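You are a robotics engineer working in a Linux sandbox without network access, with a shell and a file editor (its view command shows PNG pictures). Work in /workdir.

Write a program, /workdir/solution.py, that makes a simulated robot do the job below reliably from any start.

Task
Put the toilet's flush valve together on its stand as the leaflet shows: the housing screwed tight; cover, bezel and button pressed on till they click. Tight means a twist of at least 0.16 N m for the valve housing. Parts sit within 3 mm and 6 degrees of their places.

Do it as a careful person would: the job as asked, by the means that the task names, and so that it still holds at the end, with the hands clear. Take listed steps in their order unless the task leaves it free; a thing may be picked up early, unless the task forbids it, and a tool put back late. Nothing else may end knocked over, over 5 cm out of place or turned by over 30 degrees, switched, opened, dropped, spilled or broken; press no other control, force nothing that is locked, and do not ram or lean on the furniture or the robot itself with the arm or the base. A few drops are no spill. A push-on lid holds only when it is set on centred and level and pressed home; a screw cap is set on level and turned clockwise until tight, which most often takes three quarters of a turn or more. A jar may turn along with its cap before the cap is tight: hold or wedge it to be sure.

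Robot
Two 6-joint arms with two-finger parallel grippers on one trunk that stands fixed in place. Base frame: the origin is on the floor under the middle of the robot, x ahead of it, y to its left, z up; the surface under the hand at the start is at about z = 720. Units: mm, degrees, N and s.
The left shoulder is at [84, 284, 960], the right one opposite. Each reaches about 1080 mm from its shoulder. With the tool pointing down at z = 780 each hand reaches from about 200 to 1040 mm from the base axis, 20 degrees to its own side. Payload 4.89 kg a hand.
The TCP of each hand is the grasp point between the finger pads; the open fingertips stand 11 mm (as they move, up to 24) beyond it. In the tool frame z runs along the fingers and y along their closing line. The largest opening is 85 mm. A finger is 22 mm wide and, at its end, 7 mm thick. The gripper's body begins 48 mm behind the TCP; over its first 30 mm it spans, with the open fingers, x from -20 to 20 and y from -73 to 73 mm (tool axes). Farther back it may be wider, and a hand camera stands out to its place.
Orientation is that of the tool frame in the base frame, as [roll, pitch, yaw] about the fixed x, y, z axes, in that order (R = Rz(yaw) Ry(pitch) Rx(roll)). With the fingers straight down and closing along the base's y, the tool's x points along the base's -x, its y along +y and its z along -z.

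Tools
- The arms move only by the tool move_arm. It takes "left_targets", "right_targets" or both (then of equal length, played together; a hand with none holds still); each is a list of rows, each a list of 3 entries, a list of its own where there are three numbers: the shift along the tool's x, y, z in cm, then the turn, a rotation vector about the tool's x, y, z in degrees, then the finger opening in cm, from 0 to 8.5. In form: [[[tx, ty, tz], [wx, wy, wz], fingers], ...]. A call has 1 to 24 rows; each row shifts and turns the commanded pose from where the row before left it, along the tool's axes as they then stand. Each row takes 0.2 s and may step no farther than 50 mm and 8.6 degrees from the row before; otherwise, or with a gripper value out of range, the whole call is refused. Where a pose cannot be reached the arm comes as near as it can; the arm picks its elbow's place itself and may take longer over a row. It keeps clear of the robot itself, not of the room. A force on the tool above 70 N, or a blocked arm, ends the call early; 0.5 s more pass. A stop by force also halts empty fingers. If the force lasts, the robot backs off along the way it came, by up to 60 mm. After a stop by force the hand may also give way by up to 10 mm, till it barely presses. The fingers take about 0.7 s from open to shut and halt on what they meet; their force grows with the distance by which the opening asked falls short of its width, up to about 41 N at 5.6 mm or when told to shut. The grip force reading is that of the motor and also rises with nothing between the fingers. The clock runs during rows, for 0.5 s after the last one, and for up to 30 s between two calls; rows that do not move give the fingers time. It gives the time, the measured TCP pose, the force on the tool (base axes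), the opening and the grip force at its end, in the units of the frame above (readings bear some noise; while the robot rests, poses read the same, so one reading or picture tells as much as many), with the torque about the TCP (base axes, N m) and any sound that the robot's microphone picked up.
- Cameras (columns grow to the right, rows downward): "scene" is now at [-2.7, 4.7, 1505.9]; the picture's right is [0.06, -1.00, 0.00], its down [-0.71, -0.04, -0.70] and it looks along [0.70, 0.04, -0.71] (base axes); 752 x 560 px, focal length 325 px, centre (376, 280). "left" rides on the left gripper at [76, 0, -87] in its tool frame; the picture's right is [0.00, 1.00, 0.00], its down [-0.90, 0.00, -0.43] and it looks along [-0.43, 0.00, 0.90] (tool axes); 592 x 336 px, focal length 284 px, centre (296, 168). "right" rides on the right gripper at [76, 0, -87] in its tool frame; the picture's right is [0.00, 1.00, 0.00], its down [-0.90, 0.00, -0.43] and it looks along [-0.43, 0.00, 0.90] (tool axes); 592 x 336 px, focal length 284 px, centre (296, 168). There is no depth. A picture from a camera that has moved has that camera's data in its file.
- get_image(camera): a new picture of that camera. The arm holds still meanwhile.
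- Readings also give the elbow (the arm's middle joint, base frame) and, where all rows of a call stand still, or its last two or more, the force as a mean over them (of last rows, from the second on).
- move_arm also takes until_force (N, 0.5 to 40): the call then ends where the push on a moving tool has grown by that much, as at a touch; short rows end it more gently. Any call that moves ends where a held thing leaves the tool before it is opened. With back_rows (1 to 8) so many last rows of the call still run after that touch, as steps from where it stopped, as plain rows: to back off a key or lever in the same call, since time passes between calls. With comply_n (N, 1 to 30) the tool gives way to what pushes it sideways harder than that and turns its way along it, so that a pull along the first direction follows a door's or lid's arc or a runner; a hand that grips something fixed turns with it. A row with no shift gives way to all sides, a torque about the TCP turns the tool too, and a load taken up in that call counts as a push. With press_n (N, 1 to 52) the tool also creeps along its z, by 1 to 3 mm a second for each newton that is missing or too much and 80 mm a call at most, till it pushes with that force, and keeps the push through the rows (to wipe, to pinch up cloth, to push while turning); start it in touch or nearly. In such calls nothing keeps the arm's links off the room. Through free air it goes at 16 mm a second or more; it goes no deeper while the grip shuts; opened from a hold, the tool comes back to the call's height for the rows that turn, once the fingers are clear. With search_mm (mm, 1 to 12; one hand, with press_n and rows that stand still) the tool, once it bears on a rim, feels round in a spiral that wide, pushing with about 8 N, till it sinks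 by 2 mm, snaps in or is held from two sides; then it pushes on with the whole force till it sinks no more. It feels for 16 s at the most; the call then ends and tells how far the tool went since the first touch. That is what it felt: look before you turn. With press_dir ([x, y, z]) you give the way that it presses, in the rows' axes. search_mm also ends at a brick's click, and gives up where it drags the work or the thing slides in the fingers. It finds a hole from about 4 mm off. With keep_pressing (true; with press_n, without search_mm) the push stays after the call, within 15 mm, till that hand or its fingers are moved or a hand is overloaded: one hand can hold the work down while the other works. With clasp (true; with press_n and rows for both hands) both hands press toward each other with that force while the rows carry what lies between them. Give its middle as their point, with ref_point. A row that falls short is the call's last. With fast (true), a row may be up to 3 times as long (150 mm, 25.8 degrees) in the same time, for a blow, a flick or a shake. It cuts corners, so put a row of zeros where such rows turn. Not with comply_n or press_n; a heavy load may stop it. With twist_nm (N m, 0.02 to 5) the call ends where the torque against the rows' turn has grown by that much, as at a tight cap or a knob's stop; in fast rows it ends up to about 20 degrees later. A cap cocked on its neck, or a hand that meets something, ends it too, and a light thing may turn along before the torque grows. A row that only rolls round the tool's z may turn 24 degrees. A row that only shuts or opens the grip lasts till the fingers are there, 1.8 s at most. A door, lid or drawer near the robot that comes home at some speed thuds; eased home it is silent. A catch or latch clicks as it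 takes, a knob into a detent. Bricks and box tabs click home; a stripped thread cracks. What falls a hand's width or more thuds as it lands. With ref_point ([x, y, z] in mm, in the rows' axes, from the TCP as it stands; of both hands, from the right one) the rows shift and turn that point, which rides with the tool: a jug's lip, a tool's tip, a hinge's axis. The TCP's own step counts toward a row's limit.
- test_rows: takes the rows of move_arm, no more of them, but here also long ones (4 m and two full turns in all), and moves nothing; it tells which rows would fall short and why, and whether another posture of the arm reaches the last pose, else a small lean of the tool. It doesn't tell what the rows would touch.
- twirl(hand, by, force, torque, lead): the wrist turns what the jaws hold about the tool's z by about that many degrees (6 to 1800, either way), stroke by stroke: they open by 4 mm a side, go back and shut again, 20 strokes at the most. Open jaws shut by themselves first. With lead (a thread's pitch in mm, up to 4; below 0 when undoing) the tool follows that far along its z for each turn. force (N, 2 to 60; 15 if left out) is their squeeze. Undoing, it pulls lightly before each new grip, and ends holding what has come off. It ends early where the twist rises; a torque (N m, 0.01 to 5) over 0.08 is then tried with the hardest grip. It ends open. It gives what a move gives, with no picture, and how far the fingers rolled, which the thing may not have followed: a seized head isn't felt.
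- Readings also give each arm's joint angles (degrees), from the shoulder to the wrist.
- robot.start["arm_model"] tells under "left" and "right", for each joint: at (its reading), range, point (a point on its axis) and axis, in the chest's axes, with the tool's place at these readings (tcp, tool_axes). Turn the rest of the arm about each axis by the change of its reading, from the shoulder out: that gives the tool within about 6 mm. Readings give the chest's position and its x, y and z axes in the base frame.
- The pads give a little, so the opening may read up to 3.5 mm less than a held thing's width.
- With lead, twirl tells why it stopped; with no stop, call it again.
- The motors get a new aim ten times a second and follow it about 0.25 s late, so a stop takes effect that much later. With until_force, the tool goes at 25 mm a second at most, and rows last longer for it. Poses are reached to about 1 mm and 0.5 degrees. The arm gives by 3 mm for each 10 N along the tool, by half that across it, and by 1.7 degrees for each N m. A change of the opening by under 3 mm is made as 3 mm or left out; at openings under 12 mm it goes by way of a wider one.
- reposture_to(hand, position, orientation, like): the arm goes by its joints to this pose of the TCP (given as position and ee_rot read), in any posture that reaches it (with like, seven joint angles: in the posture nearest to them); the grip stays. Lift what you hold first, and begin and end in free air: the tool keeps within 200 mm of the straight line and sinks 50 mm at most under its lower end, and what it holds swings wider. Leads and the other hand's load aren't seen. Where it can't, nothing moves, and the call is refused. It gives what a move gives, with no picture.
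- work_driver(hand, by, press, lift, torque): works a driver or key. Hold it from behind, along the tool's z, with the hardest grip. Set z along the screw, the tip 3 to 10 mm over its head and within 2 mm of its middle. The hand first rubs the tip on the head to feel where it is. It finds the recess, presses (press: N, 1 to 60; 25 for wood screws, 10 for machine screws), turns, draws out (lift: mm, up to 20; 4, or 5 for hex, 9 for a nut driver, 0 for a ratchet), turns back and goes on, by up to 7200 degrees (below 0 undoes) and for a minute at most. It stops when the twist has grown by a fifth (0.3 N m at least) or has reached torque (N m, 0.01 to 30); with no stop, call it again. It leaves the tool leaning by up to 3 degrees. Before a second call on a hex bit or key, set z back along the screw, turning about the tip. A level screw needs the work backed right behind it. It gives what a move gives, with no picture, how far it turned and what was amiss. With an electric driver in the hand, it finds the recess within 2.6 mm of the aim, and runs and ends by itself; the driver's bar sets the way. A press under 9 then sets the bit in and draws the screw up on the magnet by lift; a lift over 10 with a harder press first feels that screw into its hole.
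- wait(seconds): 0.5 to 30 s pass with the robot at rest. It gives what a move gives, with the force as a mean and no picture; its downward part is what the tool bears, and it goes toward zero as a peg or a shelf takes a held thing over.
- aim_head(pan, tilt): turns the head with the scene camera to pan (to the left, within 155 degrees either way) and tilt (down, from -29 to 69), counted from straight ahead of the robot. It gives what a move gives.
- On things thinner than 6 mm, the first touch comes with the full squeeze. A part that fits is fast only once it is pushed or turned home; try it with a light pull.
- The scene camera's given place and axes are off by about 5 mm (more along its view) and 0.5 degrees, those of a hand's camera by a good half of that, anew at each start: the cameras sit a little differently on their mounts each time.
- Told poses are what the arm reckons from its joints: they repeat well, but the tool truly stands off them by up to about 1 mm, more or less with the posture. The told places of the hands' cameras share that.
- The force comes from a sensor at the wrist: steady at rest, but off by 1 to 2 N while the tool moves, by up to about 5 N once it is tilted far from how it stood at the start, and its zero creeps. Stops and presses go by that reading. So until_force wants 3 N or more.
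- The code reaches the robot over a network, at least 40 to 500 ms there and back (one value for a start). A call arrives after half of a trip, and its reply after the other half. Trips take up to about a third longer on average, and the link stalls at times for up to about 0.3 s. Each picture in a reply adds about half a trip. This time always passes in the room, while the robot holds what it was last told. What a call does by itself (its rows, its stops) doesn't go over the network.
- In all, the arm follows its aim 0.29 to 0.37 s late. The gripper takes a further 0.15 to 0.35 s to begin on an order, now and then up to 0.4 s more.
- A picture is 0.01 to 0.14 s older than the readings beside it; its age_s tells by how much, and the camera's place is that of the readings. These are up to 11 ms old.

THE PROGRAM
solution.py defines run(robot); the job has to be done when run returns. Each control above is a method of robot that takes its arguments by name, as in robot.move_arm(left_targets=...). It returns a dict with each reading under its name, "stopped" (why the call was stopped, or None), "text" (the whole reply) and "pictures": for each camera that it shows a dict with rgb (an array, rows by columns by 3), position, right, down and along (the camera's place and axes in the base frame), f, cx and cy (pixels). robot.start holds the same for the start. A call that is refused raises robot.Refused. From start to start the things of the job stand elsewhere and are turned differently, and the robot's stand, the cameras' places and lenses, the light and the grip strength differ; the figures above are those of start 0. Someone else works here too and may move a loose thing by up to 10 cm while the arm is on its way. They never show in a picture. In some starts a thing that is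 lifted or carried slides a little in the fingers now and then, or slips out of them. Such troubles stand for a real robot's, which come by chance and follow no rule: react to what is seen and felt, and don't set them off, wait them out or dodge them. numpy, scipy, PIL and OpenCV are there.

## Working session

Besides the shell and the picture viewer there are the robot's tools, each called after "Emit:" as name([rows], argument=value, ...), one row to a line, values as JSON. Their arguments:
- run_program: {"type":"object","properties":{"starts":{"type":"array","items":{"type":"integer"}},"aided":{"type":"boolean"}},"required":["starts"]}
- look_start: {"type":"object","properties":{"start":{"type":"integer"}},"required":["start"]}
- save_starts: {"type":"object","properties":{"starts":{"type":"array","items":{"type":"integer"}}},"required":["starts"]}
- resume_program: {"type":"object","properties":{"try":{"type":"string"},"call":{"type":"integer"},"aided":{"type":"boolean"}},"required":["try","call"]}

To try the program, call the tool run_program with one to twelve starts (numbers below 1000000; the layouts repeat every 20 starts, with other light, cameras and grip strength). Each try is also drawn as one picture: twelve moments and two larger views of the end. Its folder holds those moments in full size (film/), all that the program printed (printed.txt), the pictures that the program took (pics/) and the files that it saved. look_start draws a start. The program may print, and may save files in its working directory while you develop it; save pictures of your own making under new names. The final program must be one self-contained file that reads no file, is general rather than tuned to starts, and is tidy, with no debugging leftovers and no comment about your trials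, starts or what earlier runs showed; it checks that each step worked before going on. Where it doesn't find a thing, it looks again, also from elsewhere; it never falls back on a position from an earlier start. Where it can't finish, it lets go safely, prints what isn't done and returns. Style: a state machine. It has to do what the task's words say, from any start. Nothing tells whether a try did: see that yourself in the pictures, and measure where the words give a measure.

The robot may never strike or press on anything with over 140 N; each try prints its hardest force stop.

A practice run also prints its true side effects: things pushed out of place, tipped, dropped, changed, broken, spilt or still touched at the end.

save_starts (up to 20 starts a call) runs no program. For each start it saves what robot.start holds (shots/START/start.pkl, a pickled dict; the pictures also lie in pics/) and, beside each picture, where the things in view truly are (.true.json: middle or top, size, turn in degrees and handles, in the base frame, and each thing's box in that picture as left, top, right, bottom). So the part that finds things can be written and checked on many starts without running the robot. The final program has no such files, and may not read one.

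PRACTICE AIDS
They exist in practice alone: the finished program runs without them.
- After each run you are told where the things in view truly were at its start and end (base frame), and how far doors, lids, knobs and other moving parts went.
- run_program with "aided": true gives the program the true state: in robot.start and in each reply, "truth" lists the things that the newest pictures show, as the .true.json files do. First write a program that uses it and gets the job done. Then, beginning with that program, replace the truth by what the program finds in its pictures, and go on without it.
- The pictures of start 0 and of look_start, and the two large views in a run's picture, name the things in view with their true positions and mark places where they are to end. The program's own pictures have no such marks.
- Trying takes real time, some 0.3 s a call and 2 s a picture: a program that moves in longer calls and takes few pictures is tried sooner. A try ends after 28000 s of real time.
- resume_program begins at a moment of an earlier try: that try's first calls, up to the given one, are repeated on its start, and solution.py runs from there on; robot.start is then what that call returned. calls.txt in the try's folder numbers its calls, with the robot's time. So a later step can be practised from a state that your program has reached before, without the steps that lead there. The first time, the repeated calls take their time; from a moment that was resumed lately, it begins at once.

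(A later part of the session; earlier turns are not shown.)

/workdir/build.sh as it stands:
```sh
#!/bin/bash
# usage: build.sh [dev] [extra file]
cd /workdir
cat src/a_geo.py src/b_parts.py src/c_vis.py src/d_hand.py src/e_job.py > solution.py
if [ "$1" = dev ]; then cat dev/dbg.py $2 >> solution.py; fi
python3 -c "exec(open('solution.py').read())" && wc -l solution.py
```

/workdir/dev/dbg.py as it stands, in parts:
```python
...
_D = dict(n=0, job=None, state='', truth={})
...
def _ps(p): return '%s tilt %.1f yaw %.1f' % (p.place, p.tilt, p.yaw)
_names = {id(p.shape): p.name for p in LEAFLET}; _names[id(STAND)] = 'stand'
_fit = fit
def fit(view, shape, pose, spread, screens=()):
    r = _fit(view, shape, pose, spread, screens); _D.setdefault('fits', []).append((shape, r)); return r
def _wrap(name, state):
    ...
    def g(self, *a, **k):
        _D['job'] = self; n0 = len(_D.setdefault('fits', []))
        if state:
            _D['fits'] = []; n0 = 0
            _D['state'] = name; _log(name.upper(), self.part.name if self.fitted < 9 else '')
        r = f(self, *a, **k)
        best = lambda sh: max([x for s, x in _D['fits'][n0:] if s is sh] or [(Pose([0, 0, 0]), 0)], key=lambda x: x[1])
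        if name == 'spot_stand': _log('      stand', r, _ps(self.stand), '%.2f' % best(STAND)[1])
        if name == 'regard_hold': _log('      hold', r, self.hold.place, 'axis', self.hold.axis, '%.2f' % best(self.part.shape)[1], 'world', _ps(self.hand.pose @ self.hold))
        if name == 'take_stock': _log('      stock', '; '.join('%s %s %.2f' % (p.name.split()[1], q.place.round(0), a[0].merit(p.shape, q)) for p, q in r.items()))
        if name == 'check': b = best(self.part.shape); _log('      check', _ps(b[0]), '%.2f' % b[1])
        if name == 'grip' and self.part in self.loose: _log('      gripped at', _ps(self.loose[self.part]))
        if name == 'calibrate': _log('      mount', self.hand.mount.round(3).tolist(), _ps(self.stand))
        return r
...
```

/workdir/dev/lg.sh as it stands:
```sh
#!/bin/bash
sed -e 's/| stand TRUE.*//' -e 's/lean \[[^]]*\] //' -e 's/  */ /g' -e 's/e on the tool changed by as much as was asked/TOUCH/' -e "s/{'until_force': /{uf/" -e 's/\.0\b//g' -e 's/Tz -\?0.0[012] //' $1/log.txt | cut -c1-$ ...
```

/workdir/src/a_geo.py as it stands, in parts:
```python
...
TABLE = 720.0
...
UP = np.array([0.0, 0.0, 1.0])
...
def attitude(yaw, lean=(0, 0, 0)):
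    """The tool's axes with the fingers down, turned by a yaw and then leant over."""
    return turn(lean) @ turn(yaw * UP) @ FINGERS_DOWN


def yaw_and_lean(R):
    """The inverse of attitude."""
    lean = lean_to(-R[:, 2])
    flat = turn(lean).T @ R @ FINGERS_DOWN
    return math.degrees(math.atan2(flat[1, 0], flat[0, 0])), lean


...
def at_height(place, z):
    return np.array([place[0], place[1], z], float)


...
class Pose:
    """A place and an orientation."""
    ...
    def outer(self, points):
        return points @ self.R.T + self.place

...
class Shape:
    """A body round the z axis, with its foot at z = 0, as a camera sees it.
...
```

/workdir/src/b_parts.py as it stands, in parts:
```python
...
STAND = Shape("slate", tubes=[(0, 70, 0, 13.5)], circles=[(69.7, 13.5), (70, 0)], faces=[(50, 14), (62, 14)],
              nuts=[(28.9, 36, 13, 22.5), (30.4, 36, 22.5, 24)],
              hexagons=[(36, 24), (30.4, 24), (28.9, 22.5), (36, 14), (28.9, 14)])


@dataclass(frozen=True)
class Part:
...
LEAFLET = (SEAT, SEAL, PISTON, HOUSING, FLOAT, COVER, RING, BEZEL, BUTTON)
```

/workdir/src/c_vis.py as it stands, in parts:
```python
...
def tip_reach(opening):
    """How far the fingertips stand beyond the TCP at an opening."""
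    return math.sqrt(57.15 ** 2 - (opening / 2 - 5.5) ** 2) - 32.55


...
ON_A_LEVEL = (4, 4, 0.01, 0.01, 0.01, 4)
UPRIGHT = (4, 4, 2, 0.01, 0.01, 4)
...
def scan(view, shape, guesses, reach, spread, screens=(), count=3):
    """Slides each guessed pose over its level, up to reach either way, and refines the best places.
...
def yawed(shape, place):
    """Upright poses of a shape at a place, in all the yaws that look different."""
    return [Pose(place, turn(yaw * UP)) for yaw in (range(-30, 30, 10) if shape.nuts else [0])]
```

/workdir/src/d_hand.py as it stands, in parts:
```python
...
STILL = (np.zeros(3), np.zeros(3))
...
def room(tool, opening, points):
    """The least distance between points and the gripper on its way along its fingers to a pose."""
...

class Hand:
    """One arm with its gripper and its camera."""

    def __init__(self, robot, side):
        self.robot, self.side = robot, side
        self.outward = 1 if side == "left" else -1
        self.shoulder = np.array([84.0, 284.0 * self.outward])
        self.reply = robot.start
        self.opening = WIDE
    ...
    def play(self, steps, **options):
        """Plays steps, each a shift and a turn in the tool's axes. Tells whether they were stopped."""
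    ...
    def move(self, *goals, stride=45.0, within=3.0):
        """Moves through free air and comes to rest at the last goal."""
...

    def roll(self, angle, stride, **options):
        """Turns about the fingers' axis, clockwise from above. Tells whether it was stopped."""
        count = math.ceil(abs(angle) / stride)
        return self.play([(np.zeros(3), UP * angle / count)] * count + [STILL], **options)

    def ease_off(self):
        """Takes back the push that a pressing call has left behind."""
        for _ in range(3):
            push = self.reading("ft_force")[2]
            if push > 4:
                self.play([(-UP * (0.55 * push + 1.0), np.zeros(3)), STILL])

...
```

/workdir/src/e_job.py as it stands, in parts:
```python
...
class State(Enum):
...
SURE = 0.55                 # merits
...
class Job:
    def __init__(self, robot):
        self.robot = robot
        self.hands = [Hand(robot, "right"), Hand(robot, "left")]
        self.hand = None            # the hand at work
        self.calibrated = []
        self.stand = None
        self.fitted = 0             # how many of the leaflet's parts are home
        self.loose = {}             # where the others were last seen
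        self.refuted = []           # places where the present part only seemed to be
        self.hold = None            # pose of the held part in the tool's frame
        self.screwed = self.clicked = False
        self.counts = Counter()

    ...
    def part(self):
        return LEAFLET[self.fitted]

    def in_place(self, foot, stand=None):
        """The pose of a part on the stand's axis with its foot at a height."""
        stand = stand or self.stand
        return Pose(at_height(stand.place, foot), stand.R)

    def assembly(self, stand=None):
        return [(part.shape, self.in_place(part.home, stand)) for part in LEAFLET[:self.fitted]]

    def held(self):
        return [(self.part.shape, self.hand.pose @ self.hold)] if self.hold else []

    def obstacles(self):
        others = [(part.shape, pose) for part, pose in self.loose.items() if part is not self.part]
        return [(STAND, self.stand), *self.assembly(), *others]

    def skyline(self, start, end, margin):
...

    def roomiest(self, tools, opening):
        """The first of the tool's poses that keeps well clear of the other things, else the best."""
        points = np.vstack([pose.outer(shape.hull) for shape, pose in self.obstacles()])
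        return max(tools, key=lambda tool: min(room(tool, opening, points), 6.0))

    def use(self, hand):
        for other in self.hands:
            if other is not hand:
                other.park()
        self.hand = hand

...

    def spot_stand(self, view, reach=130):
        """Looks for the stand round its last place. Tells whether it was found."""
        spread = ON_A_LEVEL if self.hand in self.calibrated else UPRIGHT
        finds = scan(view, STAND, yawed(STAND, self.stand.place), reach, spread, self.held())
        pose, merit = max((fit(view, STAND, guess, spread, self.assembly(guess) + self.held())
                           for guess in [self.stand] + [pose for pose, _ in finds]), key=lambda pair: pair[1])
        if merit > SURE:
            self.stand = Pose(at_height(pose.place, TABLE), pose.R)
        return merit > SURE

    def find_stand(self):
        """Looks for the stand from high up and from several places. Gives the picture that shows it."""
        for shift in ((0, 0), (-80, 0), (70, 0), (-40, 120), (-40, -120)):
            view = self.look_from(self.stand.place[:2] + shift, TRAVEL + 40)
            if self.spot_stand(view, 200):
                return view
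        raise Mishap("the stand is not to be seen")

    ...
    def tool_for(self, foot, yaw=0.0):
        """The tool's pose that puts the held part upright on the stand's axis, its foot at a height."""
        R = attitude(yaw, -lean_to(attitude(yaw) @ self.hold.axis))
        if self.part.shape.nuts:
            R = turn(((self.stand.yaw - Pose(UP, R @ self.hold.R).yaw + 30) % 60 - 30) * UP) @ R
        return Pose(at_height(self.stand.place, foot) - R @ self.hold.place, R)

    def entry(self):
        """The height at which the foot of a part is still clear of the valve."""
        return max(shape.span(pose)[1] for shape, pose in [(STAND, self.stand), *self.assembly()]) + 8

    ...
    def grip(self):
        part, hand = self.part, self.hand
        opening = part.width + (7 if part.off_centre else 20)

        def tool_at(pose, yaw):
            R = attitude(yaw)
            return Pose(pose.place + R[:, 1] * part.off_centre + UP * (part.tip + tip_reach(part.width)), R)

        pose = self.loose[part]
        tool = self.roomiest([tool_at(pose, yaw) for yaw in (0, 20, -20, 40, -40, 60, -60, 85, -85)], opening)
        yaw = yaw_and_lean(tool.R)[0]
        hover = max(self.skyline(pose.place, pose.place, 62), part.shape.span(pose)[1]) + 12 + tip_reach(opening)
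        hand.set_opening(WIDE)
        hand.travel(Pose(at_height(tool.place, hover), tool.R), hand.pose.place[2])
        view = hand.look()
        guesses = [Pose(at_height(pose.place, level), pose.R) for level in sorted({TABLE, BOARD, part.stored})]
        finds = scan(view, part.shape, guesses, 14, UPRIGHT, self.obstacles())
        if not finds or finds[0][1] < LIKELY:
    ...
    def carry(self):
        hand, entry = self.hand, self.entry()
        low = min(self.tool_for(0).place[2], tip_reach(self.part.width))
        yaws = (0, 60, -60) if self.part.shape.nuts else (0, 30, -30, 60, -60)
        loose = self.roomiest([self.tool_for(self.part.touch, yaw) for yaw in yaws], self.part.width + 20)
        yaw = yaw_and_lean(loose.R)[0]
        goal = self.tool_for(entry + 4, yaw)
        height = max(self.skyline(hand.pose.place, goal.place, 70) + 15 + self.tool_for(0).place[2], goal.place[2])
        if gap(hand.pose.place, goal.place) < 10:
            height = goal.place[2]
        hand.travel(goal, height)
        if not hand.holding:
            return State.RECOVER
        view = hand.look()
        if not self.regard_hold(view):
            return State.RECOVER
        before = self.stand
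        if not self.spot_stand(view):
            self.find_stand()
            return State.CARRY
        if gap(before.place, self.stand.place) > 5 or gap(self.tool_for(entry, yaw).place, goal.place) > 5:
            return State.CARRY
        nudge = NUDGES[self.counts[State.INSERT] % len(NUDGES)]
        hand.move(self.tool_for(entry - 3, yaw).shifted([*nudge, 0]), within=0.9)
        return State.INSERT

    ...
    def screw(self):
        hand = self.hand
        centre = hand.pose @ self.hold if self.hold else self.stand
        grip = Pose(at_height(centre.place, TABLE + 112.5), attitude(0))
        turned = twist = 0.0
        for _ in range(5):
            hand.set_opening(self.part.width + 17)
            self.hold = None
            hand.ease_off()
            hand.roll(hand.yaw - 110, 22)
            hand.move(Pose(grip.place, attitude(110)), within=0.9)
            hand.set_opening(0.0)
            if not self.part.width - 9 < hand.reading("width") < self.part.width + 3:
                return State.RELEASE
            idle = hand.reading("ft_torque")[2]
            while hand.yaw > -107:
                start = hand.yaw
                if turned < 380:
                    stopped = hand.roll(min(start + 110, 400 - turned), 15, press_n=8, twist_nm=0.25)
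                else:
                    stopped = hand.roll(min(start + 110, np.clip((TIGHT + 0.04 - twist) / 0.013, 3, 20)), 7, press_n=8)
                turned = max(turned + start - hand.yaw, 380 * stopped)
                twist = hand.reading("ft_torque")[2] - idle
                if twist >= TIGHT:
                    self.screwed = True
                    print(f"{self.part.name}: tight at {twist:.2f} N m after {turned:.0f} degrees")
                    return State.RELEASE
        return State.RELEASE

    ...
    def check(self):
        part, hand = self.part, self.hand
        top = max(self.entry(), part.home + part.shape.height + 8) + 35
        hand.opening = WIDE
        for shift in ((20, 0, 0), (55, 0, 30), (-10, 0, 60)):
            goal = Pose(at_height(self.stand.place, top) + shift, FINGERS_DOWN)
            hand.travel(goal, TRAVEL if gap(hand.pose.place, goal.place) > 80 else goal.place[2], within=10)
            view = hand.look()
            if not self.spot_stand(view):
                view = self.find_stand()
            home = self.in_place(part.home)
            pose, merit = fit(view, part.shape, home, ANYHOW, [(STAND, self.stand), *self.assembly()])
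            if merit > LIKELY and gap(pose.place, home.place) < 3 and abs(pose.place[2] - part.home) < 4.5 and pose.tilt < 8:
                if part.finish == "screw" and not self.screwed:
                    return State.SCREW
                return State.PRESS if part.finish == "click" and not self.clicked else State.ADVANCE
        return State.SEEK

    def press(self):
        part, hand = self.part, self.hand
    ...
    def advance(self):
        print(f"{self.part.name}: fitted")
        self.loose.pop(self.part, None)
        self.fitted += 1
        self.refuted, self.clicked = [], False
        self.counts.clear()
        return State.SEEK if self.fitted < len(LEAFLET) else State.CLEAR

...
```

```bash
cd /workdir && python3 - <<'E'
p='src/b_parts.py'; s=open(p).read()
s=s.replace('''(36, 14), (28.9, 14)])
''','''(36, 14), (28.9, 14)])
# With parts in its socket, the stand is best measured by its rim alone.
STAND_RIM = Shape("slate", tubes=[(0, 70, 0, 13.5)], circles=[(69.7, 13.5), (70, 0)], faces=[(50, 14), (62, 14)])
''')
open(p,'w').write(s)
p='src/e_job.py'; s=open(p).read()
old=s[s.index('    def spot_stand'):s.index('    def find_stand')]
s=s.replace(old,'''    def spot_stand(self, view, reach=130):
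        """Looks for the stand round its last place. Tells whether it was found."""
        shape = STAND_RIM if self.fitted else STAND
        spread = ON_A_LEVEL if self.hand in self.calibrated else UPRIGHT
        finds = scan(view, shape, yawed(shape, self.stand.place), reach, spread, self.held())
        for guess in [self.stand] + [pose for pose, _ in finds]:
            screens = self.assembly(guess, self.placed) + self.held()
            pose, merit = fit(view, shape, fit(view, shape, guess, spread, screens)[0], spread, screens)
            if merit > SURE:
                self.stand = Pose(at_height(pose.place, TABLE), self.stand.R if self.fitted else pose.R)
                return True
        return False

''')
s=s.replace('''    def assembly(self, stand=None):
        return [(part.shape, self.in_place(part.home, stand)) for part in LEAFLET[:self.fitted]]
''','''    def assembly(self, stand=None, more=0):
        return [(part.shape, self.in_place(part.home, stand)) for part in LEAFLET[:self.fitted + more]]
''')
s=s.replace('''        self.screwed = self.clicked = False
''','''        self.placed = self.screwed = self.clicked = False
''')
s=s.replace('''    def obstacles(self):
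        others = [(part.shape, pose) for part, pose in self.loose.items() if part is not self.part]
        return [(STAND, self.stand), *self.assembly(), *others]
''','''    def others(self):
        return [(part.shape, pose) for part, pose in self.loose.items() if part is not self.part]

    def obstacles(self):
        return [(STAND, self.stand), *self.assembly(), *self.others()]
''')
old=s[s.index('    def roomiest'):s.index('    def use(self')]
s=s.replace(old,'')
s=s.replace('''tool = self.roomiest([tool_at(pose, yaw) for yaw in (0, 20, -20, 40, -40, 60, -60, 85, -85)], opening)''',
'''tool = roomiest([tool_at(pose, yaw) for yaw in (0, 20, -20, 40, -40, 60, -60, 85, -85)], opening, self.obstacles())''')
s=s.replace('''        low = min(self.tool_for(0).place[2], tip_reach(self.part.width))
''','')
s=s.replace('''        loose = self.roomiest([self.tool_for(self.part.touch, yaw) for yaw in yaws], self.part.width + 20)
        yaw = yaw_and_lean(loose.R)[0]
        goal = self.tool_for(entry + 4, yaw)
''','''        seated = roomiest([self.tool_for(self.part.touch, yaw) for yaw in yaws], self.part.width + 20, self.others())
        yaw = yaw_and_lean(seated.R)[0]
        goal = self.tool_for(entry + 4, yaw)
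        goal.place[2] = max(goal.place[2], TABLE + 125)
''')
s=s.replace('''        centre = hand.pose @ self.hold if self.hold else self.stand
        grip = Pose(at_height(centre.place, TABLE + 112.5), attitude(0))
''','''        grip = Pose(at_height(self.stand.place, TABLE + 112.5), attitude(110))
''')
s=s.replace('''            hand.ease_off()
            hand.roll(hand.yaw - 110, 22)
            hand.move(Pose(grip.place, attitude(110)), within=0.9)
''','''            hand.roll(hand.yaw - 110, 22, rise=8.0)
            hand.move(grip, within=0.9)
''')
s=s.replace('''        part, hand = self.part, self.hand
        top = max(self.entry(), part.home + part.shape.height + 8) + 35
''','''        part, hand = self.part, self.hand
        self.placed = True
        top = max(self.entry(), part.home + part.shape.height + 8) + 35
''')
s=s.replace('''else State.ADVANCE
        return State.SEEK
''','''else State.ADVANCE
        self.placed = False
        return State.SEEK
''')
s=s.replace("self.refuted, self.clicked = [], False","self.refuted, self.placed, self.clicked = [], False, False")
open(p,'w').write(s)
p='src/d_hand.py'; s=open(p).read()
s=s.replace('''    def roll(self, angle, stride, **options):
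        """Turns about the fingers' axis, clockwise from above. Tells whether it was stopped."""
        count = math.ceil(abs(angle) / stride)
        return self.play([(np.zeros(3), UP * angle / count)] * count + [STILL], **options)
''','''    def roll(self, angle, stride, rise=0.0, **options):
        """Draws back by rise and turns about the fingers' axis, clockwise. Tells whether it was stopped."""
        count = max(math.ceil(abs(angle) / stride), 1)
        back = [(-UP * rise, np.zeros(3))] if rise else []
        return self.play(back + [(np.zeros(3), UP * angle / count)] * count + [STILL], **options)
''')
s=s.replace('''class Hand:''','''def roomiest(tools, opening, things):
    """The first of the tool's poses that keeps well clear of the things (shape, pose), else the best."""
    if not things:
        return tools[0]
    points = np.vstack([pose.outer(shape.hull) for shape, pose in things])
    return max(tools, key=lambda tool: min(room(tool, opening, points), 6.0))


class Hand:''')
open(p,'w').write(s)
p='dev/dbg.py'; s=open(p).read()
s=s.replace("_names[id(STAND)] = 'stand'","")
s=s.replace("'%.2f' % best(STAND)[1])","'%.2f' % _D['fits'][-1][1][1])")
open(p,'w').write(s)
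E
./build.sh dev
```

```text
1101 solution.py
```

Emit:
run_program(starts=[3,4,5,6,7,8,9,10,11,12,13,14], aided=true)

```text
start 3: the program ran to its end; ended at 494 s after 282 calls; force stops 0; side effects: none; picture: runs/020_start3/film.png
truly, at the start (base frame, mm): valve stand middle [685.0, -30.0, 732.0], turned -90.0 degrees; valve seat middle [775.0, 140.0, 752.0], turned -90.0 degrees; rubber seal middle [670.0, 140.0, 739.0], turned -90.0 degrees; valve piston middle [787.0, -190.0, 787.0], turned -90.0 degrees; valve float middle [775.0, 240.0, 744.0], turned -90.0 degrees; spacer ring middle [670.0, 240.0, 735.0], turned -90.0 degrees; valve housing middle [789.0, -314.0, 758.0], turned -90.0 degrees; valve cover middle [661.0, -314.0, 744.0], turned -90.0 degrees; button bezel middle [661.0, -186.0, 742.0], turned -90.0 degrees; flush button middle [725.0, -246.0, 738.0], turned -90.0 degrees; housing board middle [725.0, -250.0, 734.0], turned -90.0 degrees; seal board middle [725.0, 190.0, 728.0], turned -90.0 degrees
truly, at the end (base frame, mm): valve stand middle [685.0, -30.0, 732.0], turned -90.0 degrees; valve seat middle [685.0, -30.0, 757.0], turned -92.0 degrees; valve piston middle [686.0, -30.0, 820.0], turned -93.0 degrees; spacer ring middle [685.0, -30.0, 852.0], turned -90.0 degrees; valve housing middle [685.0, -30.0, 793.0], turned 96.0 degrees; valve cover middle [685.0, -30.0, 831.0], turned -89.0 degrees; button bezel middle [686.0, -30.0, 879.0], turned -89.0 degrees; flush button middle [686.0, -30.0, 892.0], turned -90.0 degrees; housing board middle [725.0, -250.0, 734.0], turned -90.0 degrees; seal board middle [725.0, 190.0, 728.0], turned -90.0 degrees
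truly, parts that move: alarm test button slides from 0 (shut) to 2 (open) mm: -0 at the start, -0 to -0 on the way, -0 at the end; alarm battery cover turns from 0 (shut) to 105 (open) degrees: -0 at the start, -0 to -0 on the way, -0 at the end
valve seat: fitted
rubber seal: fitted
valve piston: fitted
valve housing: tight at 0.31 N m after 536 degrees
valve housing: fitted
valve float: fitted
valve cover: clicked
valve cover: fitted
spacer ring: fitted
button bezel: clicked
button bezel: fitted
flush button: clicked
flush button: fitted
The flush valve is put together.

start 4: the program ran to its end; ended at 394 s after 219 calls; force stops 0; side effects: none; picture: runs/020_start4/film.png
truly, at the start (base frame, mm): valve stand middle [685.0, -30.0, 732.0], turned -90.0 degrees; valve seat middle [775.0, 140.0, 752.0], turned -90.0 degrees; rubber seal middle [670.0, 140.0, 739.0], turned -90.0 degrees; valve piston middle [787.0, -190.0, 787.0], turned -90.0 degrees; valve float middle [775.0, 240.0, 744.0], turned -90.0 degrees; spacer ring middle [670.0, 240.0, 735.0], turned -90.0 degrees; valve housing middle [789.0, -314.0, 758.0], turned -90.0 degrees; valve cover middle [661.0, -314.0, 744.0], turned -90.0 degrees; button bezel middle [661.0, -186.0, 742.0], turned -90.0 degrees; flush button middle [725.0, -246.0, 738.0], turned -90.0 degrees; housing board middle [725.0, -250.0, 734.0], turned -90.0 degrees; seal board middle [725.0, 190.0, 728.0], turned -90.0 degrees
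truly, at the end (base frame, mm): valve stand middle [685.0, -30.0, 732.0], turned -90.0 degrees; valve seat middle [685.0, -30.0, 757.0], turned -92.0 degrees; valve piston middle [686.0, -30.0, 820.0], turned -92.0 degrees; spacer ring middle [686.0, -30.0, 852.0], turned -89.0 degrees; valve housing middle [685.0, -30.0, 793.0], turned 97.0 degrees; valve cover middle [685.0, -30.0, 831.0], turned -89.0 degrees; button bezel middle [686.0, -30.0, 879.0], turned -90.0 degrees; flush button middle [686.0, -30.0, 892.0], turned -90.0 degrees; housing board middle [725.0, -250.0, 734.0], turned -90.0 degrees; seal board middle [725.0, 190.0, 728.0], turned -90.0 degrees
valve seat: fitted
rubber seal: fitted
valve piston: fitted
valve housing: tight at 0.30 N m after 536 degrees
valve housing: fitted
valve float: fitted
valve cover: clicked
valve cover: fitted
spacer ring: fitted
button bezel: clicked
button bezel: fitted
flush button: clicked
flush button: fitted
The flush valve is put together.

start 5: the program ran to its end; ended at 401 s after 220 calls; force stops 0; side effects: none; picture: runs/020_start5/film.png
truly, at the start (base frame, mm): valve stand middle [735.0, 20.0, 732.0], turned -90.0 degrees; valve seat middle [825.0, 190.0, 752.0], turned -90.0 degrees; rubber seal middle [720.0, 190.0, 739.0], turned -90.0 degrees; valve piston middle [837.0, -140.0, 787.0], turned -90.0 degrees; valve float middle [825.0, 290.0, 744.0], turned -90.0 degrees; spacer ring middle [720.0, 290.0, 735.0], turned -90.0 degrees; valve housing middle [839.0, -264.0, 758.0], turned -90.0 degrees; valve cover middle [711.0, -264.0, 744.0], turned -90.0 degrees; button bezel middle [711.0, -136.0, 742.0], turned -90.0 degrees; flush button middle [775.0, -196.0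, 738.0], turned -90.0 degrees; housing board middle [775.0, -200.0, 734.0], turned -90.0 degrees; seal board middle [775.0, 240.0, 728.0], turned -90.0 degrees
truly, at the end (base frame, mm): valve stand middle [735.0, 20.0, 732.0], turned -90.0 degrees; valve seat middle [735.0, 20.0, 757.0], turned -92.0 degrees; spacer ring middle [735.0, 20.0, 852.0], turned -89.0 degrees; valve housing middle [735.0, 20.0, 793.0], turned 94.0 degrees; valve cover middle [735.0, 20.0, 831.0], turned -89.0 degrees; button bezel middle [736.0, 20.0, 879.0], turned -90.0 degrees; flush button middle [736.0, 20.0, 892.0], turned -90.0 degrees; seal board middle [775.0, 240.0, 728.0], turned -90.0 degrees; housing board middle [775.0, -200.0, 734.0], turned -90.0 degrees
valve seat: fitted
rubber seal: fitted
valve piston: fitted
valve housing: tight at 0.34 N m after 537 degrees
valve housing: fitted
valve float: fitted
valve cover: clicked
valve cover: fitted
spacer ring: fitted
button bezel: clicked
button bezel: fitted
flush button: clicked
flush button: fitted
The flush valve is put together.

start 6: the program ran to its end; ended at 417 s after 218 calls; force stops 0; side effects: none; picture: runs/020_start6/film.png
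truly, at the start (base frame, mm): valve stand middle [635.0, -80.0, 732.0], turned -90.0 degrees; valve seat middle [725.0, 90.0, 752.0], turned -90.0 degrees; rubber seal middle [620.0, 90.0, 739.0], turned -90.0 degrees; valve piston middle [737.0, -240.0, 787.0], turned -90.0 degrees; valve float middle [725.0, 190.0, 744.0], turned -90.0 degrees; spacer ring middle [620.0, 190.0, 735.0], turned -90.0 degrees; valve housing middle [739.0, -364.0, 758.0], turned -90.0 degrees; valve cover middle [611.0, -364.0, 744.0], turned -90.0 degrees; button bezel middle [611.0, -236.0, 742.0], turned -90.0 degrees; flush button middle [675.0, -296.0, 738.0], turned -90.0 degrees; seal board middle [675.0, 140.0, 728.0], turned -90.0 degrees; housing board middle [675.0, -300.0, 734.0], turned -90.0 degrees; flush valve leaflet middle [947.0, -32.0, 853.0], turned -91.0 degrees
truly, at the end (base frame, mm): valve stand middle [635.0, -80.0, 732.0], turned -90.0 degrees; valve seat middle [635.0, -80.0, 757.0], turned -91.0 degrees; valve piston middle [635.0, -80.0, 820.0], turned -87.0 degrees; spacer ring middle [635.0, -80.0, 852.0], turned -88.0 degrees; valve housing middle [635.0, -80.0, 793.0], turned 98.0 degrees; valve cover middle [635.0, -80.0, 831.0], turned -90.0 degrees; button bezel middle [635.0, -80.0, 879.0], turned -89.0 degrees; flush button middle [635.0, -80.0, 892.0], turned -100.0 degrees; housing board middle [675.0, -300.0, 734.0], turned -90.0 degrees; seal board middle [675.0, 140.0, 728.0], turned -90.0 degrees
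valve seat: fitted
rubber seal: fitted
valve piston: fitted
valve housing: tight at 0.70 N m after 543 degrees
valve housing: fitted
valve float: fitted
valve cover: clicked
valve cover: fitted
spacer ring: fitted
button bezel: clicked
button bezel: fitted
flush button: clicked
flush button: fitted
The flush valve is put together.

start 7: the program ran to its end; ended at 438 s after 228 calls; force stops 0; side effects: none; picture: runs/020_start7/film.png
truly, at the start (base frame, mm): valve stand middle [735.0, 20.0, 732.0], turned -90.0 degrees; valve seat middle [825.0, 190.0, 752.0], turned -90.0 degrees; rubber seal middle [720.0, 190.0, 739.0], turned -90.0 degrees; valve piston middle [837.0, -140.0, 787.0], turned -90.0 degrees; valve float middle [825.0, 290.0, 744.0], turned -90.0 degrees; spacer ring middle [720.0, 290.0, 735.0], turned -90.0 degrees; valve housing middle [839.0, -264.0, 758.0], turned -90.0 degrees; valve cover middle [711.0, -264.0, 744.0], turned -90.0 degrees; button bezel middle [711.0, -136.0, 742.0], turned -90.0 degrees; flush button middle [775.0, -196.0, 738.0], turned -90.0 degrees; seal board middle [775.0, 240.0, 728.0], turned -90.0 degrees; housing board middle [775.0, -200.0, 734.0], turned -90.0 degrees
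truly, at the end (base frame, mm): valve stand middle [682.0, 51.0, 732.0], turned -81.0 degrees; valve seat middle [683.0, 52.0, 757.0], turned -81.0 degrees; valve piston middle [683.0, 52.0, 820.0], turned -91.0 degrees; spacer ring middle [683.0, 52.0, 852.0], turned -88.0 degrees; valve housing middle [683.0, 52.0, 793.0], turned 93.0 degrees; valve cover middle [683.0, 52.0, 831.0], turned -87.0 degrees; button bezel middle [683.0, 52.0, 879.0], turned -90.0 degrees; flush button middle [683.0, 52.0, 892.0], turned -90.0 degrees; seal board middle [775.0, 240.0, 728.0], turned -90.0 degrees; housing board middle [775.0, -200.0, 734.0], turned -90.0 degrees
valve seat: fitted
rubber seal: fitted
valve piston: fitted
valve housing: tight at 0.30 N m after 541 degrees
valve housing: fitted
valve float: fitted
valve cover: clicked
valve cover: fitted
spacer ring: fitted
button bezel: clicked
button bezel: fitted
flush button: clicked
flush button: fitted
The flush valve is put together.

start 8: the program ran to its end; ended at 229 s after 76 calls; force stops 0; side effects: none; picture: runs/020_start8/film.png
truly, at the start (base frame, mm): valve stand middle [635.0, 120.0, 732.0], turned -90.0 degrees; valve seat middle [727.0, 294.0, 752.0], turned -89.0 degrees; rubber seal middle [622.0, 293.0, 739.0], turned -89.0 degrees; valve piston middle [737.0, -40.0, 787.0], turned -90.0 degrees; valve float middle [725.0, 394.0, 744.0], turned -89.0 degrees; spacer ring middle [620.0, 393.0, 735.0], turned -89.0 degrees; valve housing middle [739.0, -164.0, 758.0], turned -90.0 degrees; valve cover middle [611.0, -164.0, 744.0], turned -90.0 degrees; button bezel middle [611.0, -36.0, 742.0], turned -90.0 degrees; flush button middle [675.0, -96.0, 738.0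], turned -90.0 degrees; housing board middle [675.0, -100.0, 734.0], turned -90.0 degrees; seal board middle [676.0, 343.0, 728.0], turned -89.0 degrees; flush valve leaflet middle [974.0, 163.0, 853.0], turned -89.0 degrees
truly, at the end (base frame, mm): valve stand middle [635.0, 120.0, 732.0], turned -90.0 degrees; valve seat middle [532.0, 280.0, 749.0], turned 18.0 degrees; rubber seal middle [622.0, 293.0, 739.0], turned -89.0 degrees; valve piston middle [737.0, -40.0, 787.0], turned -90.0 degrees; valve float middle [725.0, 394.0, 744.0], turned -89.0 degrees; spacer ring middle [620.0, 393.0, 735.0], turned -89.0 degrees; valve housing middle [739.0, -164.0, 758.0], turned -90.0 degrees; valve cover middle [611.0, -164.0, 744.0], turned -90.0 degrees; button bezel middle [611.0, -36.0, 742.0], turned -90.0 degrees; flush button middle [675.0, -96.0, 738.0], turned -90.0 degrees; seal board middle [676.0, 343.0, 728.0], turned -89.0 degrees; housing board middle [675.0, -100.0, 734.0], turned -90.0 degrees
carry: stopped in row 3 (left hand): the held thing left the tool; the commanded pose is now the measured one
valve seat: slipped out of the fingers
Not done: valve seat, rubber seal, valve piston, valve housing, valve float, valve cover, spacer ring, button bezel, flush button

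start 9: the program ran to its end; ended at 390 s after 215 calls; force stops 0; side effects: none; picture: runs/020_start9/film.png
truly, at the start (base frame, mm): valve stand middle [666.0, 120.0, 732.0], turned -88.0 degrees; valve seat middle [775.0, 290.0, 752.0], turned -90.0 degrees; rubber seal middle [670.0, 290.0, 739.0], turned -90.0 degrees; valve piston middle [787.0, -40.0, 787.0], turned -90.0 degrees; valve float middle [775.0, 390.0, 744.0], turned -90.0 degrees; spacer ring middle [670.0, 390.0, 735.0], turned -90.0 degrees; valve housing middle [789.0, -164.0, 758.0], turned -90.0 degrees; valve cover middle [661.0, -164.0, 744.0], turned -90.0 degrees; button bezel middle [661.0, -36.0, 742.0], turned -90.0 degrees; flush button middle [725.0, -96.0, 738.0], turned -90.0 degrees; seal board middle [725.0, 340.0, 728.0], turned -90.0 degrees; housing board middle [725.0, -100.0, 734.0], turned -90.0 degrees
truly, at the end (base frame, mm): valve stand middle [666.0, 120.0, 732.0], turned -88.0 degrees; valve seat middle [666.0, 120.0, 757.0], turned -90.0 degrees; valve housing middle [666.0, 120.0, 793.0], turned 92.0 degrees; valve cover middle [666.0, 120.0, 831.0], turned -90.0 degrees; button bezel middle [666.0, 120.0, 879.0], turned -93.0 degrees; flush button middle [666.0, 120.0, 892.0], turned -90.0 degrees; seal board middle [725.0, 340.0, 728.0], turned -90.0 degrees; housing board middle [725.0, -100.0, 734.0], turned -90.0 degrees
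valve seat: fitted
rubber seal: fitted
valve piston: fitted
valve housing: tight at 0.30 N m after 540 degrees
valve housing: fitted
valve float: fitted
valve cover: clicked
valve cover: fitted
spacer ring: fitted
button bezel: clicked
button bezel: fitted
flush button: clicked
flush button: fitted
The flush valve is put together.

start 10: the program ran to its end; ended at 384 s after 220 calls; force stops 0; side effects: none; picture: runs/020_start10/film.png
truly, at the start (base frame, mm): valve stand middle [685.0, 20.0, 732.0], turned -90.0 degrees; valve seat middle [775.0, 190.0, 752.0], turned -90.0 degrees; rubber seal middle [670.0, 190.0, 739.0], turned -90.0 degrees; valve piston middle [787.0, -140.0, 787.0], turned -90.0 degrees; valve float middle [775.0, 290.0, 744.0], turned -90.0 degrees; spacer ring middle [670.0, 290.0, 735.0], turned -90.0 degrees; valve housing middle [789.0, -264.0, 758.0], turned -90.0 degrees; valve cover middle [661.0, -264.0, 744.0], turned -90.0 degrees; button bezel middle [661.0, -136.0, 742.0], turned -90.0 degrees; flush button middle [725.0, -196.0, 738.0], turned -90.0 degrees; seal board middle [725.0, 240.0, 728.0], turned -90.0 degrees; housing board middle [725.0, -200.0, 734.0], turned -90.0 degrees
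truly, at the end (base frame, mm): valve stand middle [685.0, 20.0, 732.0], turned -90.0 degrees; valve seat middle [685.0, 20.0, 757.0], turned -92.0 degrees; valve piston middle [685.0, 20.0, 820.0], turned -93.0 degrees; spacer ring middle [685.0, 20.0, 852.0], turned -89.0 degrees; valve housing middle [685.0, 20.0, 793.0], turned 83.0 degrees; valve cover middle [685.0, 20.0, 831.0], turned -89.0 degrees; button bezel middle [685.0, 20.0, 879.0], turned -91.0 degrees; flush button middle [685.0, 20.0, 892.0], turned -90.0 degrees; seal board middle [725.0, 240.0, 728.0], turned -90.0 degrees; housing board middle [725.0, -200.0, 734.0], turned -90.0 degrees
valve seat: fitted
rubber seal: fitted
valve piston: fitted
valve housing: tight at 0.76 N m after 545 degrees
valve housing: fitted
valve float: fitted
valve cover: clicked
valve cover: fitted
spacer ring: fitted
button bezel: clicked
button bezel: fitted
flush button: clicked
flush button: fitted
The flush valve is put together.

start 11: the program ran to its end; ended at 164 s after 103 calls; force stops 0; side effects: none; picture: runs/020_start11/film.png
truly, at the start (base frame, mm): valve stand middle [635.0, 120.0, 732.0], turned -90.0 degrees; valve seat middle [725.0, 290.0, 752.0], turned -90.0 degrees; rubber seal middle [620.0, 290.0, 739.0], turned -90.0 degrees; valve piston middle [737.0, -40.0, 787.0], turned -90.0 degrees; valve float middle [725.0, 390.0, 744.0], turned -90.0 degrees; spacer ring middle [620.0, 390.0, 735.0], turned -90.0 degrees; valve housing middle [739.0, -164.0, 758.0], turned -90.0 degrees; valve cover middle [611.0, -164.0, 744.0], turned -90.0 degrees; button bezel middle [611.0, -36.0, 742.0], turned -90.0 degrees; flush button middle [675.0, -96.0, 738.0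], turned -90.0 degrees; seal board middle [675.0, 340.0, 728.0], turned -90.0 degrees; housing board middle [675.0, -100.0, 734.0], turned -90.0 degrees; flush valve leaflet middle [959.0, 162.0, 853.0], turned -88.0 degrees; small towel middle [937.0, 585.0, 742.0], its own corners [[907.0, 583.0, 723.0], [821.0, 521.0, 751.0], [868.0, 546.0, 779.0], [1025.0, 713.0, 728.0]], 26% lying open
truly, at the end (base frame, mm): valve stand middle [635.0, 120.0, 732.0], turned -90.0 degrees; valve seat middle [726.0, 290.0, 752.0], turned -92.0 degrees; rubber seal middle [620.0, 290.0, 739.0], turned -90.0 degrees; valve piston middle [737.0, -40.0, 787.0], turned -90.0 degrees; valve float middle [725.0, 390.0, 744.0], turned -90.0 degrees; spacer ring middle [620.0, 390.0, 735.0], turned -90.0 degrees; valve housing middle [739.0, -164.0, 758.0], turned -90.0 degrees; valve cover middle [611.0, -164.0, 744.0], turned -90.0 degrees; button bezel middle [611.0, -36.0, 742.0], turned -90.0 degrees; flush button middle [675.0, -96.0, 738.0], turned -90.0 degrees; seal board middle [675.0, 340.0, 728.0], turned -90.0 degrees; housing board middle [675.0, -100.0, 734.0], turned -90.0 degrees
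Not done: valve seat, rubber seal, valve piston, valve housing, valve float, valve cover, spacer ring, button bezel, flush button

start 12: the program ran to its end; ended at 284 s after 146 calls; force stops 0; side effects: none; picture: runs/020_start12/film.png
truly, at the start (base frame, mm): valve stand middle [635.0, -80.0, 732.0], turned -90.0 degrees; valve seat middle [749.0, 94.0, 752.0], turned -90.0 degrees; rubber seal middle [644.0, 93.0, 739.0], turned -90.0 degrees; valve piston middle [737.0, -240.0, 787.0], turned -90.0 degrees; valve float middle [749.0, 194.0, 744.0], turned -90.0 degrees; spacer ring middle [644.0, 193.0, 735.0], turned -90.0 degrees; valve housing middle [739.0, -364.0, 758.0], turned -90.0 degrees; valve cover middle [611.0, -364.0, 744.0], turned -90.0 degrees; button bezel middle [611.0, -236.0, 742.0], turned -90.0 degrees; flush button middle [675.0, -296.0, 738.0], turned -90.0 degrees; housing board middle [675.0, -300.0, 734.0], turned -90.0 degrees; seal board middle [699.0, 143.0, 728.0], turned -90.0 degrees; flush valve leaflet middle [960.0, -23.0, 853.0], turned -94.0 degrees
truly, at the end (base frame, mm): valve stand middle [635.0, -80.0, 732.0], turned -90.0 degrees; valve seat middle [635.0, -80.0, 757.0], turned -90.0 degrees; rubber seal middle [642.0, 58.0, 731.0], turned -102.0 degrees; valve piston middle [737.0, -240.0, 787.0], turned -90.0 degrees; valve float middle [749.0, 194.0, 744.0], turned -90.0 degrees; spacer ring middle [644.0, 193.0, 735.0], turned -90.0 degrees; valve housing middle [739.0, -364.0, 758.0], turned -90.0 degrees; valve cover middle [611.0, -364.0, 744.0], turned -90.0 degrees; button bezel middle [611.0, -236.0, 742.0], turned -90.0 degrees; flush button middle [675.0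, -296.0, 738.0], turned -90.0 degrees; housing board middle [675.0, -300.0, 734.0], turned -90.0 degrees; seal board middle [699.0, 143.0, 728.0], turned -90.0 degrees
valve seat: fitted
carry: stopped in row 2 (left hand): the held thing left the tool; the commanded pose is now the measured one
rubber seal: slipped out of the fingers
carry: stopped in row 5 (left hand): the held thing left the tool; the commanded pose is now the measured one
rubber seal: slipped out of the fingers
Not done: rubber seal, valve piston, valve housing, valve float, valve cover, spacer ring, button bezel, flush button

start 13: the program ran to its end; ended at 474 s after 248 calls; force stops 0; side effects: none; picture: runs/020_start13/film.png
truly, at the start (base frame, mm): valve stand middle [671.0, -30.0, 732.0], turned -91.0 degrees; valve seat middle [775.0, 140.0, 752.0], turned -90.0 degrees; rubber seal middle [670.0, 140.0, 739.0], turned -90.0 degrees; valve piston middle [787.0, -190.0, 787.0], turned -90.0 degrees; valve float middle [775.0, 240.0, 744.0], turned -90.0 degrees; spacer ring middle [670.0, 240.0, 735.0], turned -90.0 degrees; valve housing middle [789.0, -314.0, 758.0], turned -90.0 degrees; valve cover middle [661.0, -314.0, 744.0], turned -90.0 degrees; button bezel middle [661.0, -186.0, 742.0], turned -90.0 degrees; flush button middle [725.0, -246.0, 738.0], turned -90.0 degrees; seal board middle [725.0, 190.0, 728.0], turned -90.0 degrees; housing board middle [725.0, -250.0, 734.0], turned -90.0 degrees
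truly, at the end (base frame, mm): valve stand middle [671.0, -30.0, 732.0], turned -94.0 degrees; valve seat middle [671.0, -29.0, 757.0], turned -95.0 degrees; valve piston middle [672.0, -29.0, 820.0], turned -87.0 degrees; spacer ring middle [671.0, -29.0, 852.0], turned -45.0 degrees; valve housing middle [671.0, -29.0, 793.0], turned 90.0 degrees; valve cover middle [671.0, -29.0, 831.0], turned -90.0 degrees; button bezel middle [672.0, -29.0, 879.0], turned -79.0 degrees; flush button middle [672.0, -29.0, 892.0], turned -91.0 degrees; housing board middle [725.0, -250.0, 734.0], turned -90.0 degrees; seal board middle [725.0, 190.0, 728.0], turned -90.0 degrees
truly, parts that move: alarm test button slides from 0 (shut) to 2 (open) mm: -0 at the start, -0 to -0 on the way, -0 at the end
valve seat: fitted
rubber seal: fitted
valve piston: fitted
valve housing: tight at 0.90 N m after 546 degrees
valve housing: fitted
valve float: fitted
valve cover: clicked
valve cover: fitted
carry: stopped in row 8 (left hand): the held thing left the tool; the commanded pose is now the measured one
spacer ring: slipped out of the fingers
spacer ring: fitted
button bezel: clicked
button bezel: fitted
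flush button: clicked
flush button: fitted
The flush valve is put together.

start 14: the program ran to its end; ended at 430 s after 206 calls; force stops 0; side effects: none; picture: runs/020_start14/film.png
truly, at the start (base frame, mm): valve stand middle [735.0, 70.0, 732.0], turned -90.0 degrees; valve seat middle [815.0, 246.0, 752.0], turned -89.0 degrees; rubber seal middle [710.0, 244.0, 739.0], turned -89.0 degrees; valve piston middle [837.0, -90.0, 787.0], turned -90.0 degrees; valve float middle [813.0, 346.0, 744.0], turned -89.0 degrees; spacer ring middle [708.0, 344.0, 735.0], turned -89.0 degrees; valve housing middle [839.0, -214.0, 758.0], turned -90.0 degrees; valve cover middle [711.0, -214.0, 744.0], turned -90.0 degrees; button bezel middle [711.0, -86.0, 742.0], turned -90.0 degrees; flush button middle [775.0, -146.0, 738.0], turned -90.0 degrees; seal board middle [764.0, 295.0, 728.0], turned -89.0 degrees; housing board middle [775.0, -150.0, 734.0], turned -90.0 degrees
truly, at the end (base frame, mm): valve stand middle [735.0, 70.0, 732.0], turned -90.0 degrees; valve piston middle [837.0, -90.0, 787.0], turned -90.0 degrees; valve float middle [813.0, 346.0, 744.0], turned -89.0 degrees; spacer ring middle [708.0, 344.0, 735.0], turned -89.0 degrees; valve housing middle [839.0, -214.0, 758.0], turned -90.0 degrees; valve cover middle [711.0, -214.0, 744.0], turned -90.0 degrees; button bezel middle [711.0, -86.0, 742.0], turned -90.0 degrees; flush button middle [775.0, -146.0, 738.0], turned -90.0 degrees; seal board middle [764.0, 295.0, 728.0], turned -89.0 degrees; housing board middle [775.0, -150.0, 734.0], turned -90.0 degrees
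truly, parts that move: alarm test button slides from 0 (shut) to 2 (open) mm: -0 at the start, -0 to -0 on the way, -0 at the end
carry: stopped in row 4 (left hand): the held thing left the tool; the commanded pose is now the measured one
valve seat: slipped out of the fingers
valve seat: fitted
carry: stopped in row 2 (left hand): the held thing left the tool; the commanded pose is now the measured one
rubber seal: slipped out of the fingers
Not done: rubber seal, valve piston, valve housing, valve float, valve cover, spacer ring, button bezel, flush button
```

```bash
cd /workdir; echo ==== 11; dev/lg.sh runs/020_start11 | awk '/^SEEK/{p=1} p' | head -40; echo ==== 8;  dev/lg.sh runs/020_start8 | awk '/^GRIP/{p=1} p' | head -24
```

```text
==== 11
SEEK valve seat
 48.4 l n14 w85 -> [710.2 288.5 935.8] yaw -0.3 F [-0.2 0.3 0.6] w 85.3 TRUE [725, 290, 752] yaw -90 tilt 0 z [729, 775]
 PIC v009_seek_seat TRUE [725, 290, 752] yaw -90 tilt 0 z [729, 775] 
 stand True [633.2 119.34 720. ] tilt 0 yaw -0.2 0.88
 stock seal [619. 290. 738.] 0.94; ring [619. 390. 730.] 0.87; float [725. 390. 728.] 0.81; seat [724. 289. 730.] 0.73
GRIP valve seat
 56.1 l n5 w85 -> [723.6 289.4 800.9] yaw 0.2 F [-0.6 0.7 0.4] w 85.3 TRUE [725, 290, 752] yaw -90 tilt 0 z [729, 775]
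 PIC v010_grip_seat TRUE [725, 290, 752] yaw -90 tilt 0 z [729, 775] 
 57.4 l n2 w78 -> [724.7 289. 801.9] yaw -0.4 F [-0.3 0.8 0.2] w 78.4 TRUE [725, 290, 752] yaw -90 tilt 0 z [729, 775]
 60.6 l n13 w78 {uf6} -> [724.6 289.9 764.8] yaw -0.4 F [-0.4 0.7 0.5] w 78.4 TRUE [725, 290, 752] yaw -90 tilt 0 z [729, 775]
 62.7 l n2 w50 -> [724.6 289.8 765.1] yaw -0.4 F [-1. 0.3 0.8] w 57.5 TRUE [725, 290, 752] yaw -90 tilt 0 z [729, 775]
 PIC v011_grip_seat TRUE [725, 290, 752] yaw -90 tilt 0 z [729, 775] 
 hold True [ 0.23 -1.23 35.54] axis [-0. 0. -1.] 0.71 world [724.36 288.63 729.56] tilt 0.2 yaw -0.5
 gripped at [724.47 289.28 729. ] tilt 0 yaw -0.3
CARRY valve seat
 65.2 l n8 w50 -> [634. 119.8 844.3] yaw 0.2 F [ 0.3 0.6 -1. ] w 57.5 TRUE [635, 120, 831] yaw -89 tilt 0 z [808, 854]
 PIC v012_carry_seat TRUE [635, 120, 831] yaw -89 tilt 0 z [808, 854] 
 hold True [ 0. -0.98 35.49] axis [-0. 0. -1.] 0.76 world [634.06 118.94 808.81] tilt 0.1 yaw 0.4
 stand True [635.17 119.5 720. ] tilt 0 yaw -2.1 0.84
 67.3 l n3 w50 -> [634.8 120.5 784.4] yaw -2.3 F [ 0.1 0.7 -0.3] w 57.5 TRUE [635, 120, 771] yaw -92 tilt 0 z [748, 794]
INSERT valve seat
 68.9 l n7 w50 {uf6} -> [634.6 120.4 777.2] yaw -2.3 F [-0.1 0.2 -0.5] w 57.5 TOUCH TRUE [635, 120, 764] yaw -92 tilt 0 z [741, 787]
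 69.9 l n2 w50 -> [635.5 120.8 784.2] yaw -2.3 F [-0.1 0.4 -0.6] w 57.5 TRUE [636, 121, 771] yaw -92 tilt 0 z [748, 794]
CARRY valve seat
 71.4 l n4 w50 -> [634.7 119.3 845.1] yaw -2.3 F [-0.6 0.7 -0.6] w 57.5 TRUE [635, 119, 832] yaw -92 tilt 0 z [809, 855]
 PIC v013_carry_seat TRUE [635, 119, 832] yaw -92 tilt 0 z [809, 855] 
 hold True [-0.16 -0.95 35.56] axis [-0. 0. -1.] 0.76 world [634.95 118.46 809.54] tilt 0.1 yaw -2.2
 stand True [635.53 119.3 720. ] tilt 0 yaw -3.1 0.79
 73.7 l n3 w50 -> [635.4 121. 784.7] yaw -2.8 F [-0.7 0.8 -0.5] w 57.5 TRUE [636, 121, 772] yaw -92 tilt 0 z [748, 795]
INSERT valve seat
 75.4 l n8 w50 {uf6} -> [634.8 120.3 777.5] yaw -2.7 F [-0.3 -0.4 0.4] Tz 0.03 w 57.5 TOUCH TRUE [635, 120, 765] yaw -92 tilt 0 z [741, 788]
 76.4 l n2 w50 -> [636.7 121.8 784.6] yaw -3.2 F [-0.7 1.1 -1. ] w 57.5 TRUE [637, 122, 772] yaw -93 tilt 0 z [748, 795]
CARRY valve seat
 77.9 l n4 w50 -> [634.8 120.6 845.7] yaw -3.2 F [-0.2 0.4 -1.1] w 57.5 TRUE [635, 121, 832] yaw -93 tilt 0 z [809, 855]
 PIC v014_carry_seat TRUE [635, 121, 832] yaw -93 tilt 0 z [809, 855] 
 hold True [ 0.29 -0.81 35.81] axis [-0. 0. -1.] 0.74 world [634.53 119.74 809.89] tilt 0.2 yaw -3
 stand True [635.39 119.46 720. ] tilt 0 yaw -3.3 0.78
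 80.1 l n3 w50 -> [636.8 119.6 784.6] yaw -3.7 F [-0.5 0.6 0. ] w 57.5 TRUE [637, 120, 772] yaw -93 tilt 1 z [748, 795]
INSERT valve seat
 81.5 l n7 w50 {uf6} -> [636.7 119.6 779. ] yaw -3.7 F [-0.7 0. 0.4] w 57.5 TOUCH TRUE [637, 120, 766] yaw -93 tilt 2 z [742, 790]
==== 8
GRIP valve seat
 60.5 l n5 w85 -> [725.5 293.5 800.3] yaw 0.1 F [0.4 0.3 0.2] w 85 TRUE [727, 294, 752] yaw -89 tilt 0 z [729, 775]
 PIC v010_grip_seat TRUE [727, 294, 752] yaw -89 tilt 0 z [729, 775] 
 62.8 l n2 w78 -> [727. 292.4 801.4] yaw 0.1 F [0.5 0. 0. ] w 78.4 TRUE [727, 294, 752] yaw -89 tilt 0 z [729, 775]
 66.3 l n13 w78 {uf6} -> [727.8 292.7 764.9] yaw 0.1 F [0.5 0.2 0.2] w 78.4 TRUE [727, 294, 752] yaw -89 tilt 0 z [729, 775]
 68.7 l n2 w50 -> [727.8 292.7 765.1] yaw 0.1 F [0.5 0.2 0.4] w 57.7 TRUE [727, 293, 752] yaw -89 tilt 0 z [729, 775]
 PIC v011_grip_seat TRUE [727, 293, 752] yaw -89 tilt 0 z [729, 775] 
 hold True [ 1.49 -1.16 35.68] axis [-0.01 0. -1. ] 0.68 world [726.37 291.67 729.42] tilt 0.2 yaw 0.8
 gripped at [726.71 293.06 729. ] tilt 0 yaw 0.7
CARRY valve seat
 71.7 l n8 w50 -> [636. 119.8 845.6] yaw -0.4 F [ 0.5 0.7 -0.6] w 57.7 TRUE [635, 120, 832] yaw -87 tilt 0 z [809, 855]
 PIC v012_carry_seat TRUE [635, 120, 832] yaw -87 tilt 0 z [809, 856] 
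 hold True [ 1.27 -0.88 36.21] axis [-0.01 0.01 -1. ] 0.72 world [634.85 118.93 809.39] tilt 0.3 yaw 2.5
 stand True [635.58 119. 720. ] tilt 0 yaw -2.9 0.79
 74.6 l n3 w50 -> [636.6 120. 785.6] yaw -6.1 F [-0.4 0.4 2.8] w 49.7 w 3 (left hand): the held thing left the tool TRUE [635, 120, 757] yaw -91 tilt 0 z [734, 780]
RECOVER valve seat
 75.8 l n2 w50 -> [636.6 120. 785.6] yaw -6.1 F [0.6 0.3 0.5] w 49.7 TRUE [635, 120, 757] yaw -91 tilt 0 z [734, 780]
 77.9 l n6 w50 -> [636.3 120.1 934.2] yaw -6.1 F [ 0.2 0.1 -1.2] w 49.7 TRUE [635, 121, 906] yaw -91 tilt 0 z [882, 929]
CHECK valve seat
 79.5 l n4 w85 -> [655.3 118.2 823.7] yaw -0.1 F [0.3 0.4 0.4] w 85 thud TRUE [557, 272, 751] yaw 20 tilt 100 z [713, 788]
 PIC v013_check_seat TRUE [544, 274, 750] yaw 14 tilt 98 z [707, 792] 
 stand True [634.86 119.06 720. ] tilt 0 yaw 0 0.89
 82.8 l n3 w85 -> [689.5 119.6 853.6] yaw -0.1 F [0.6 0.1 0.3] w 85 TRUE [532, 280, 749] yaw 18 tilt 88 z [705, 792]
 PIC v014_check_seat TRUE [532, 280, 749] yaw 18 tilt 88 z [705, 792] 
```

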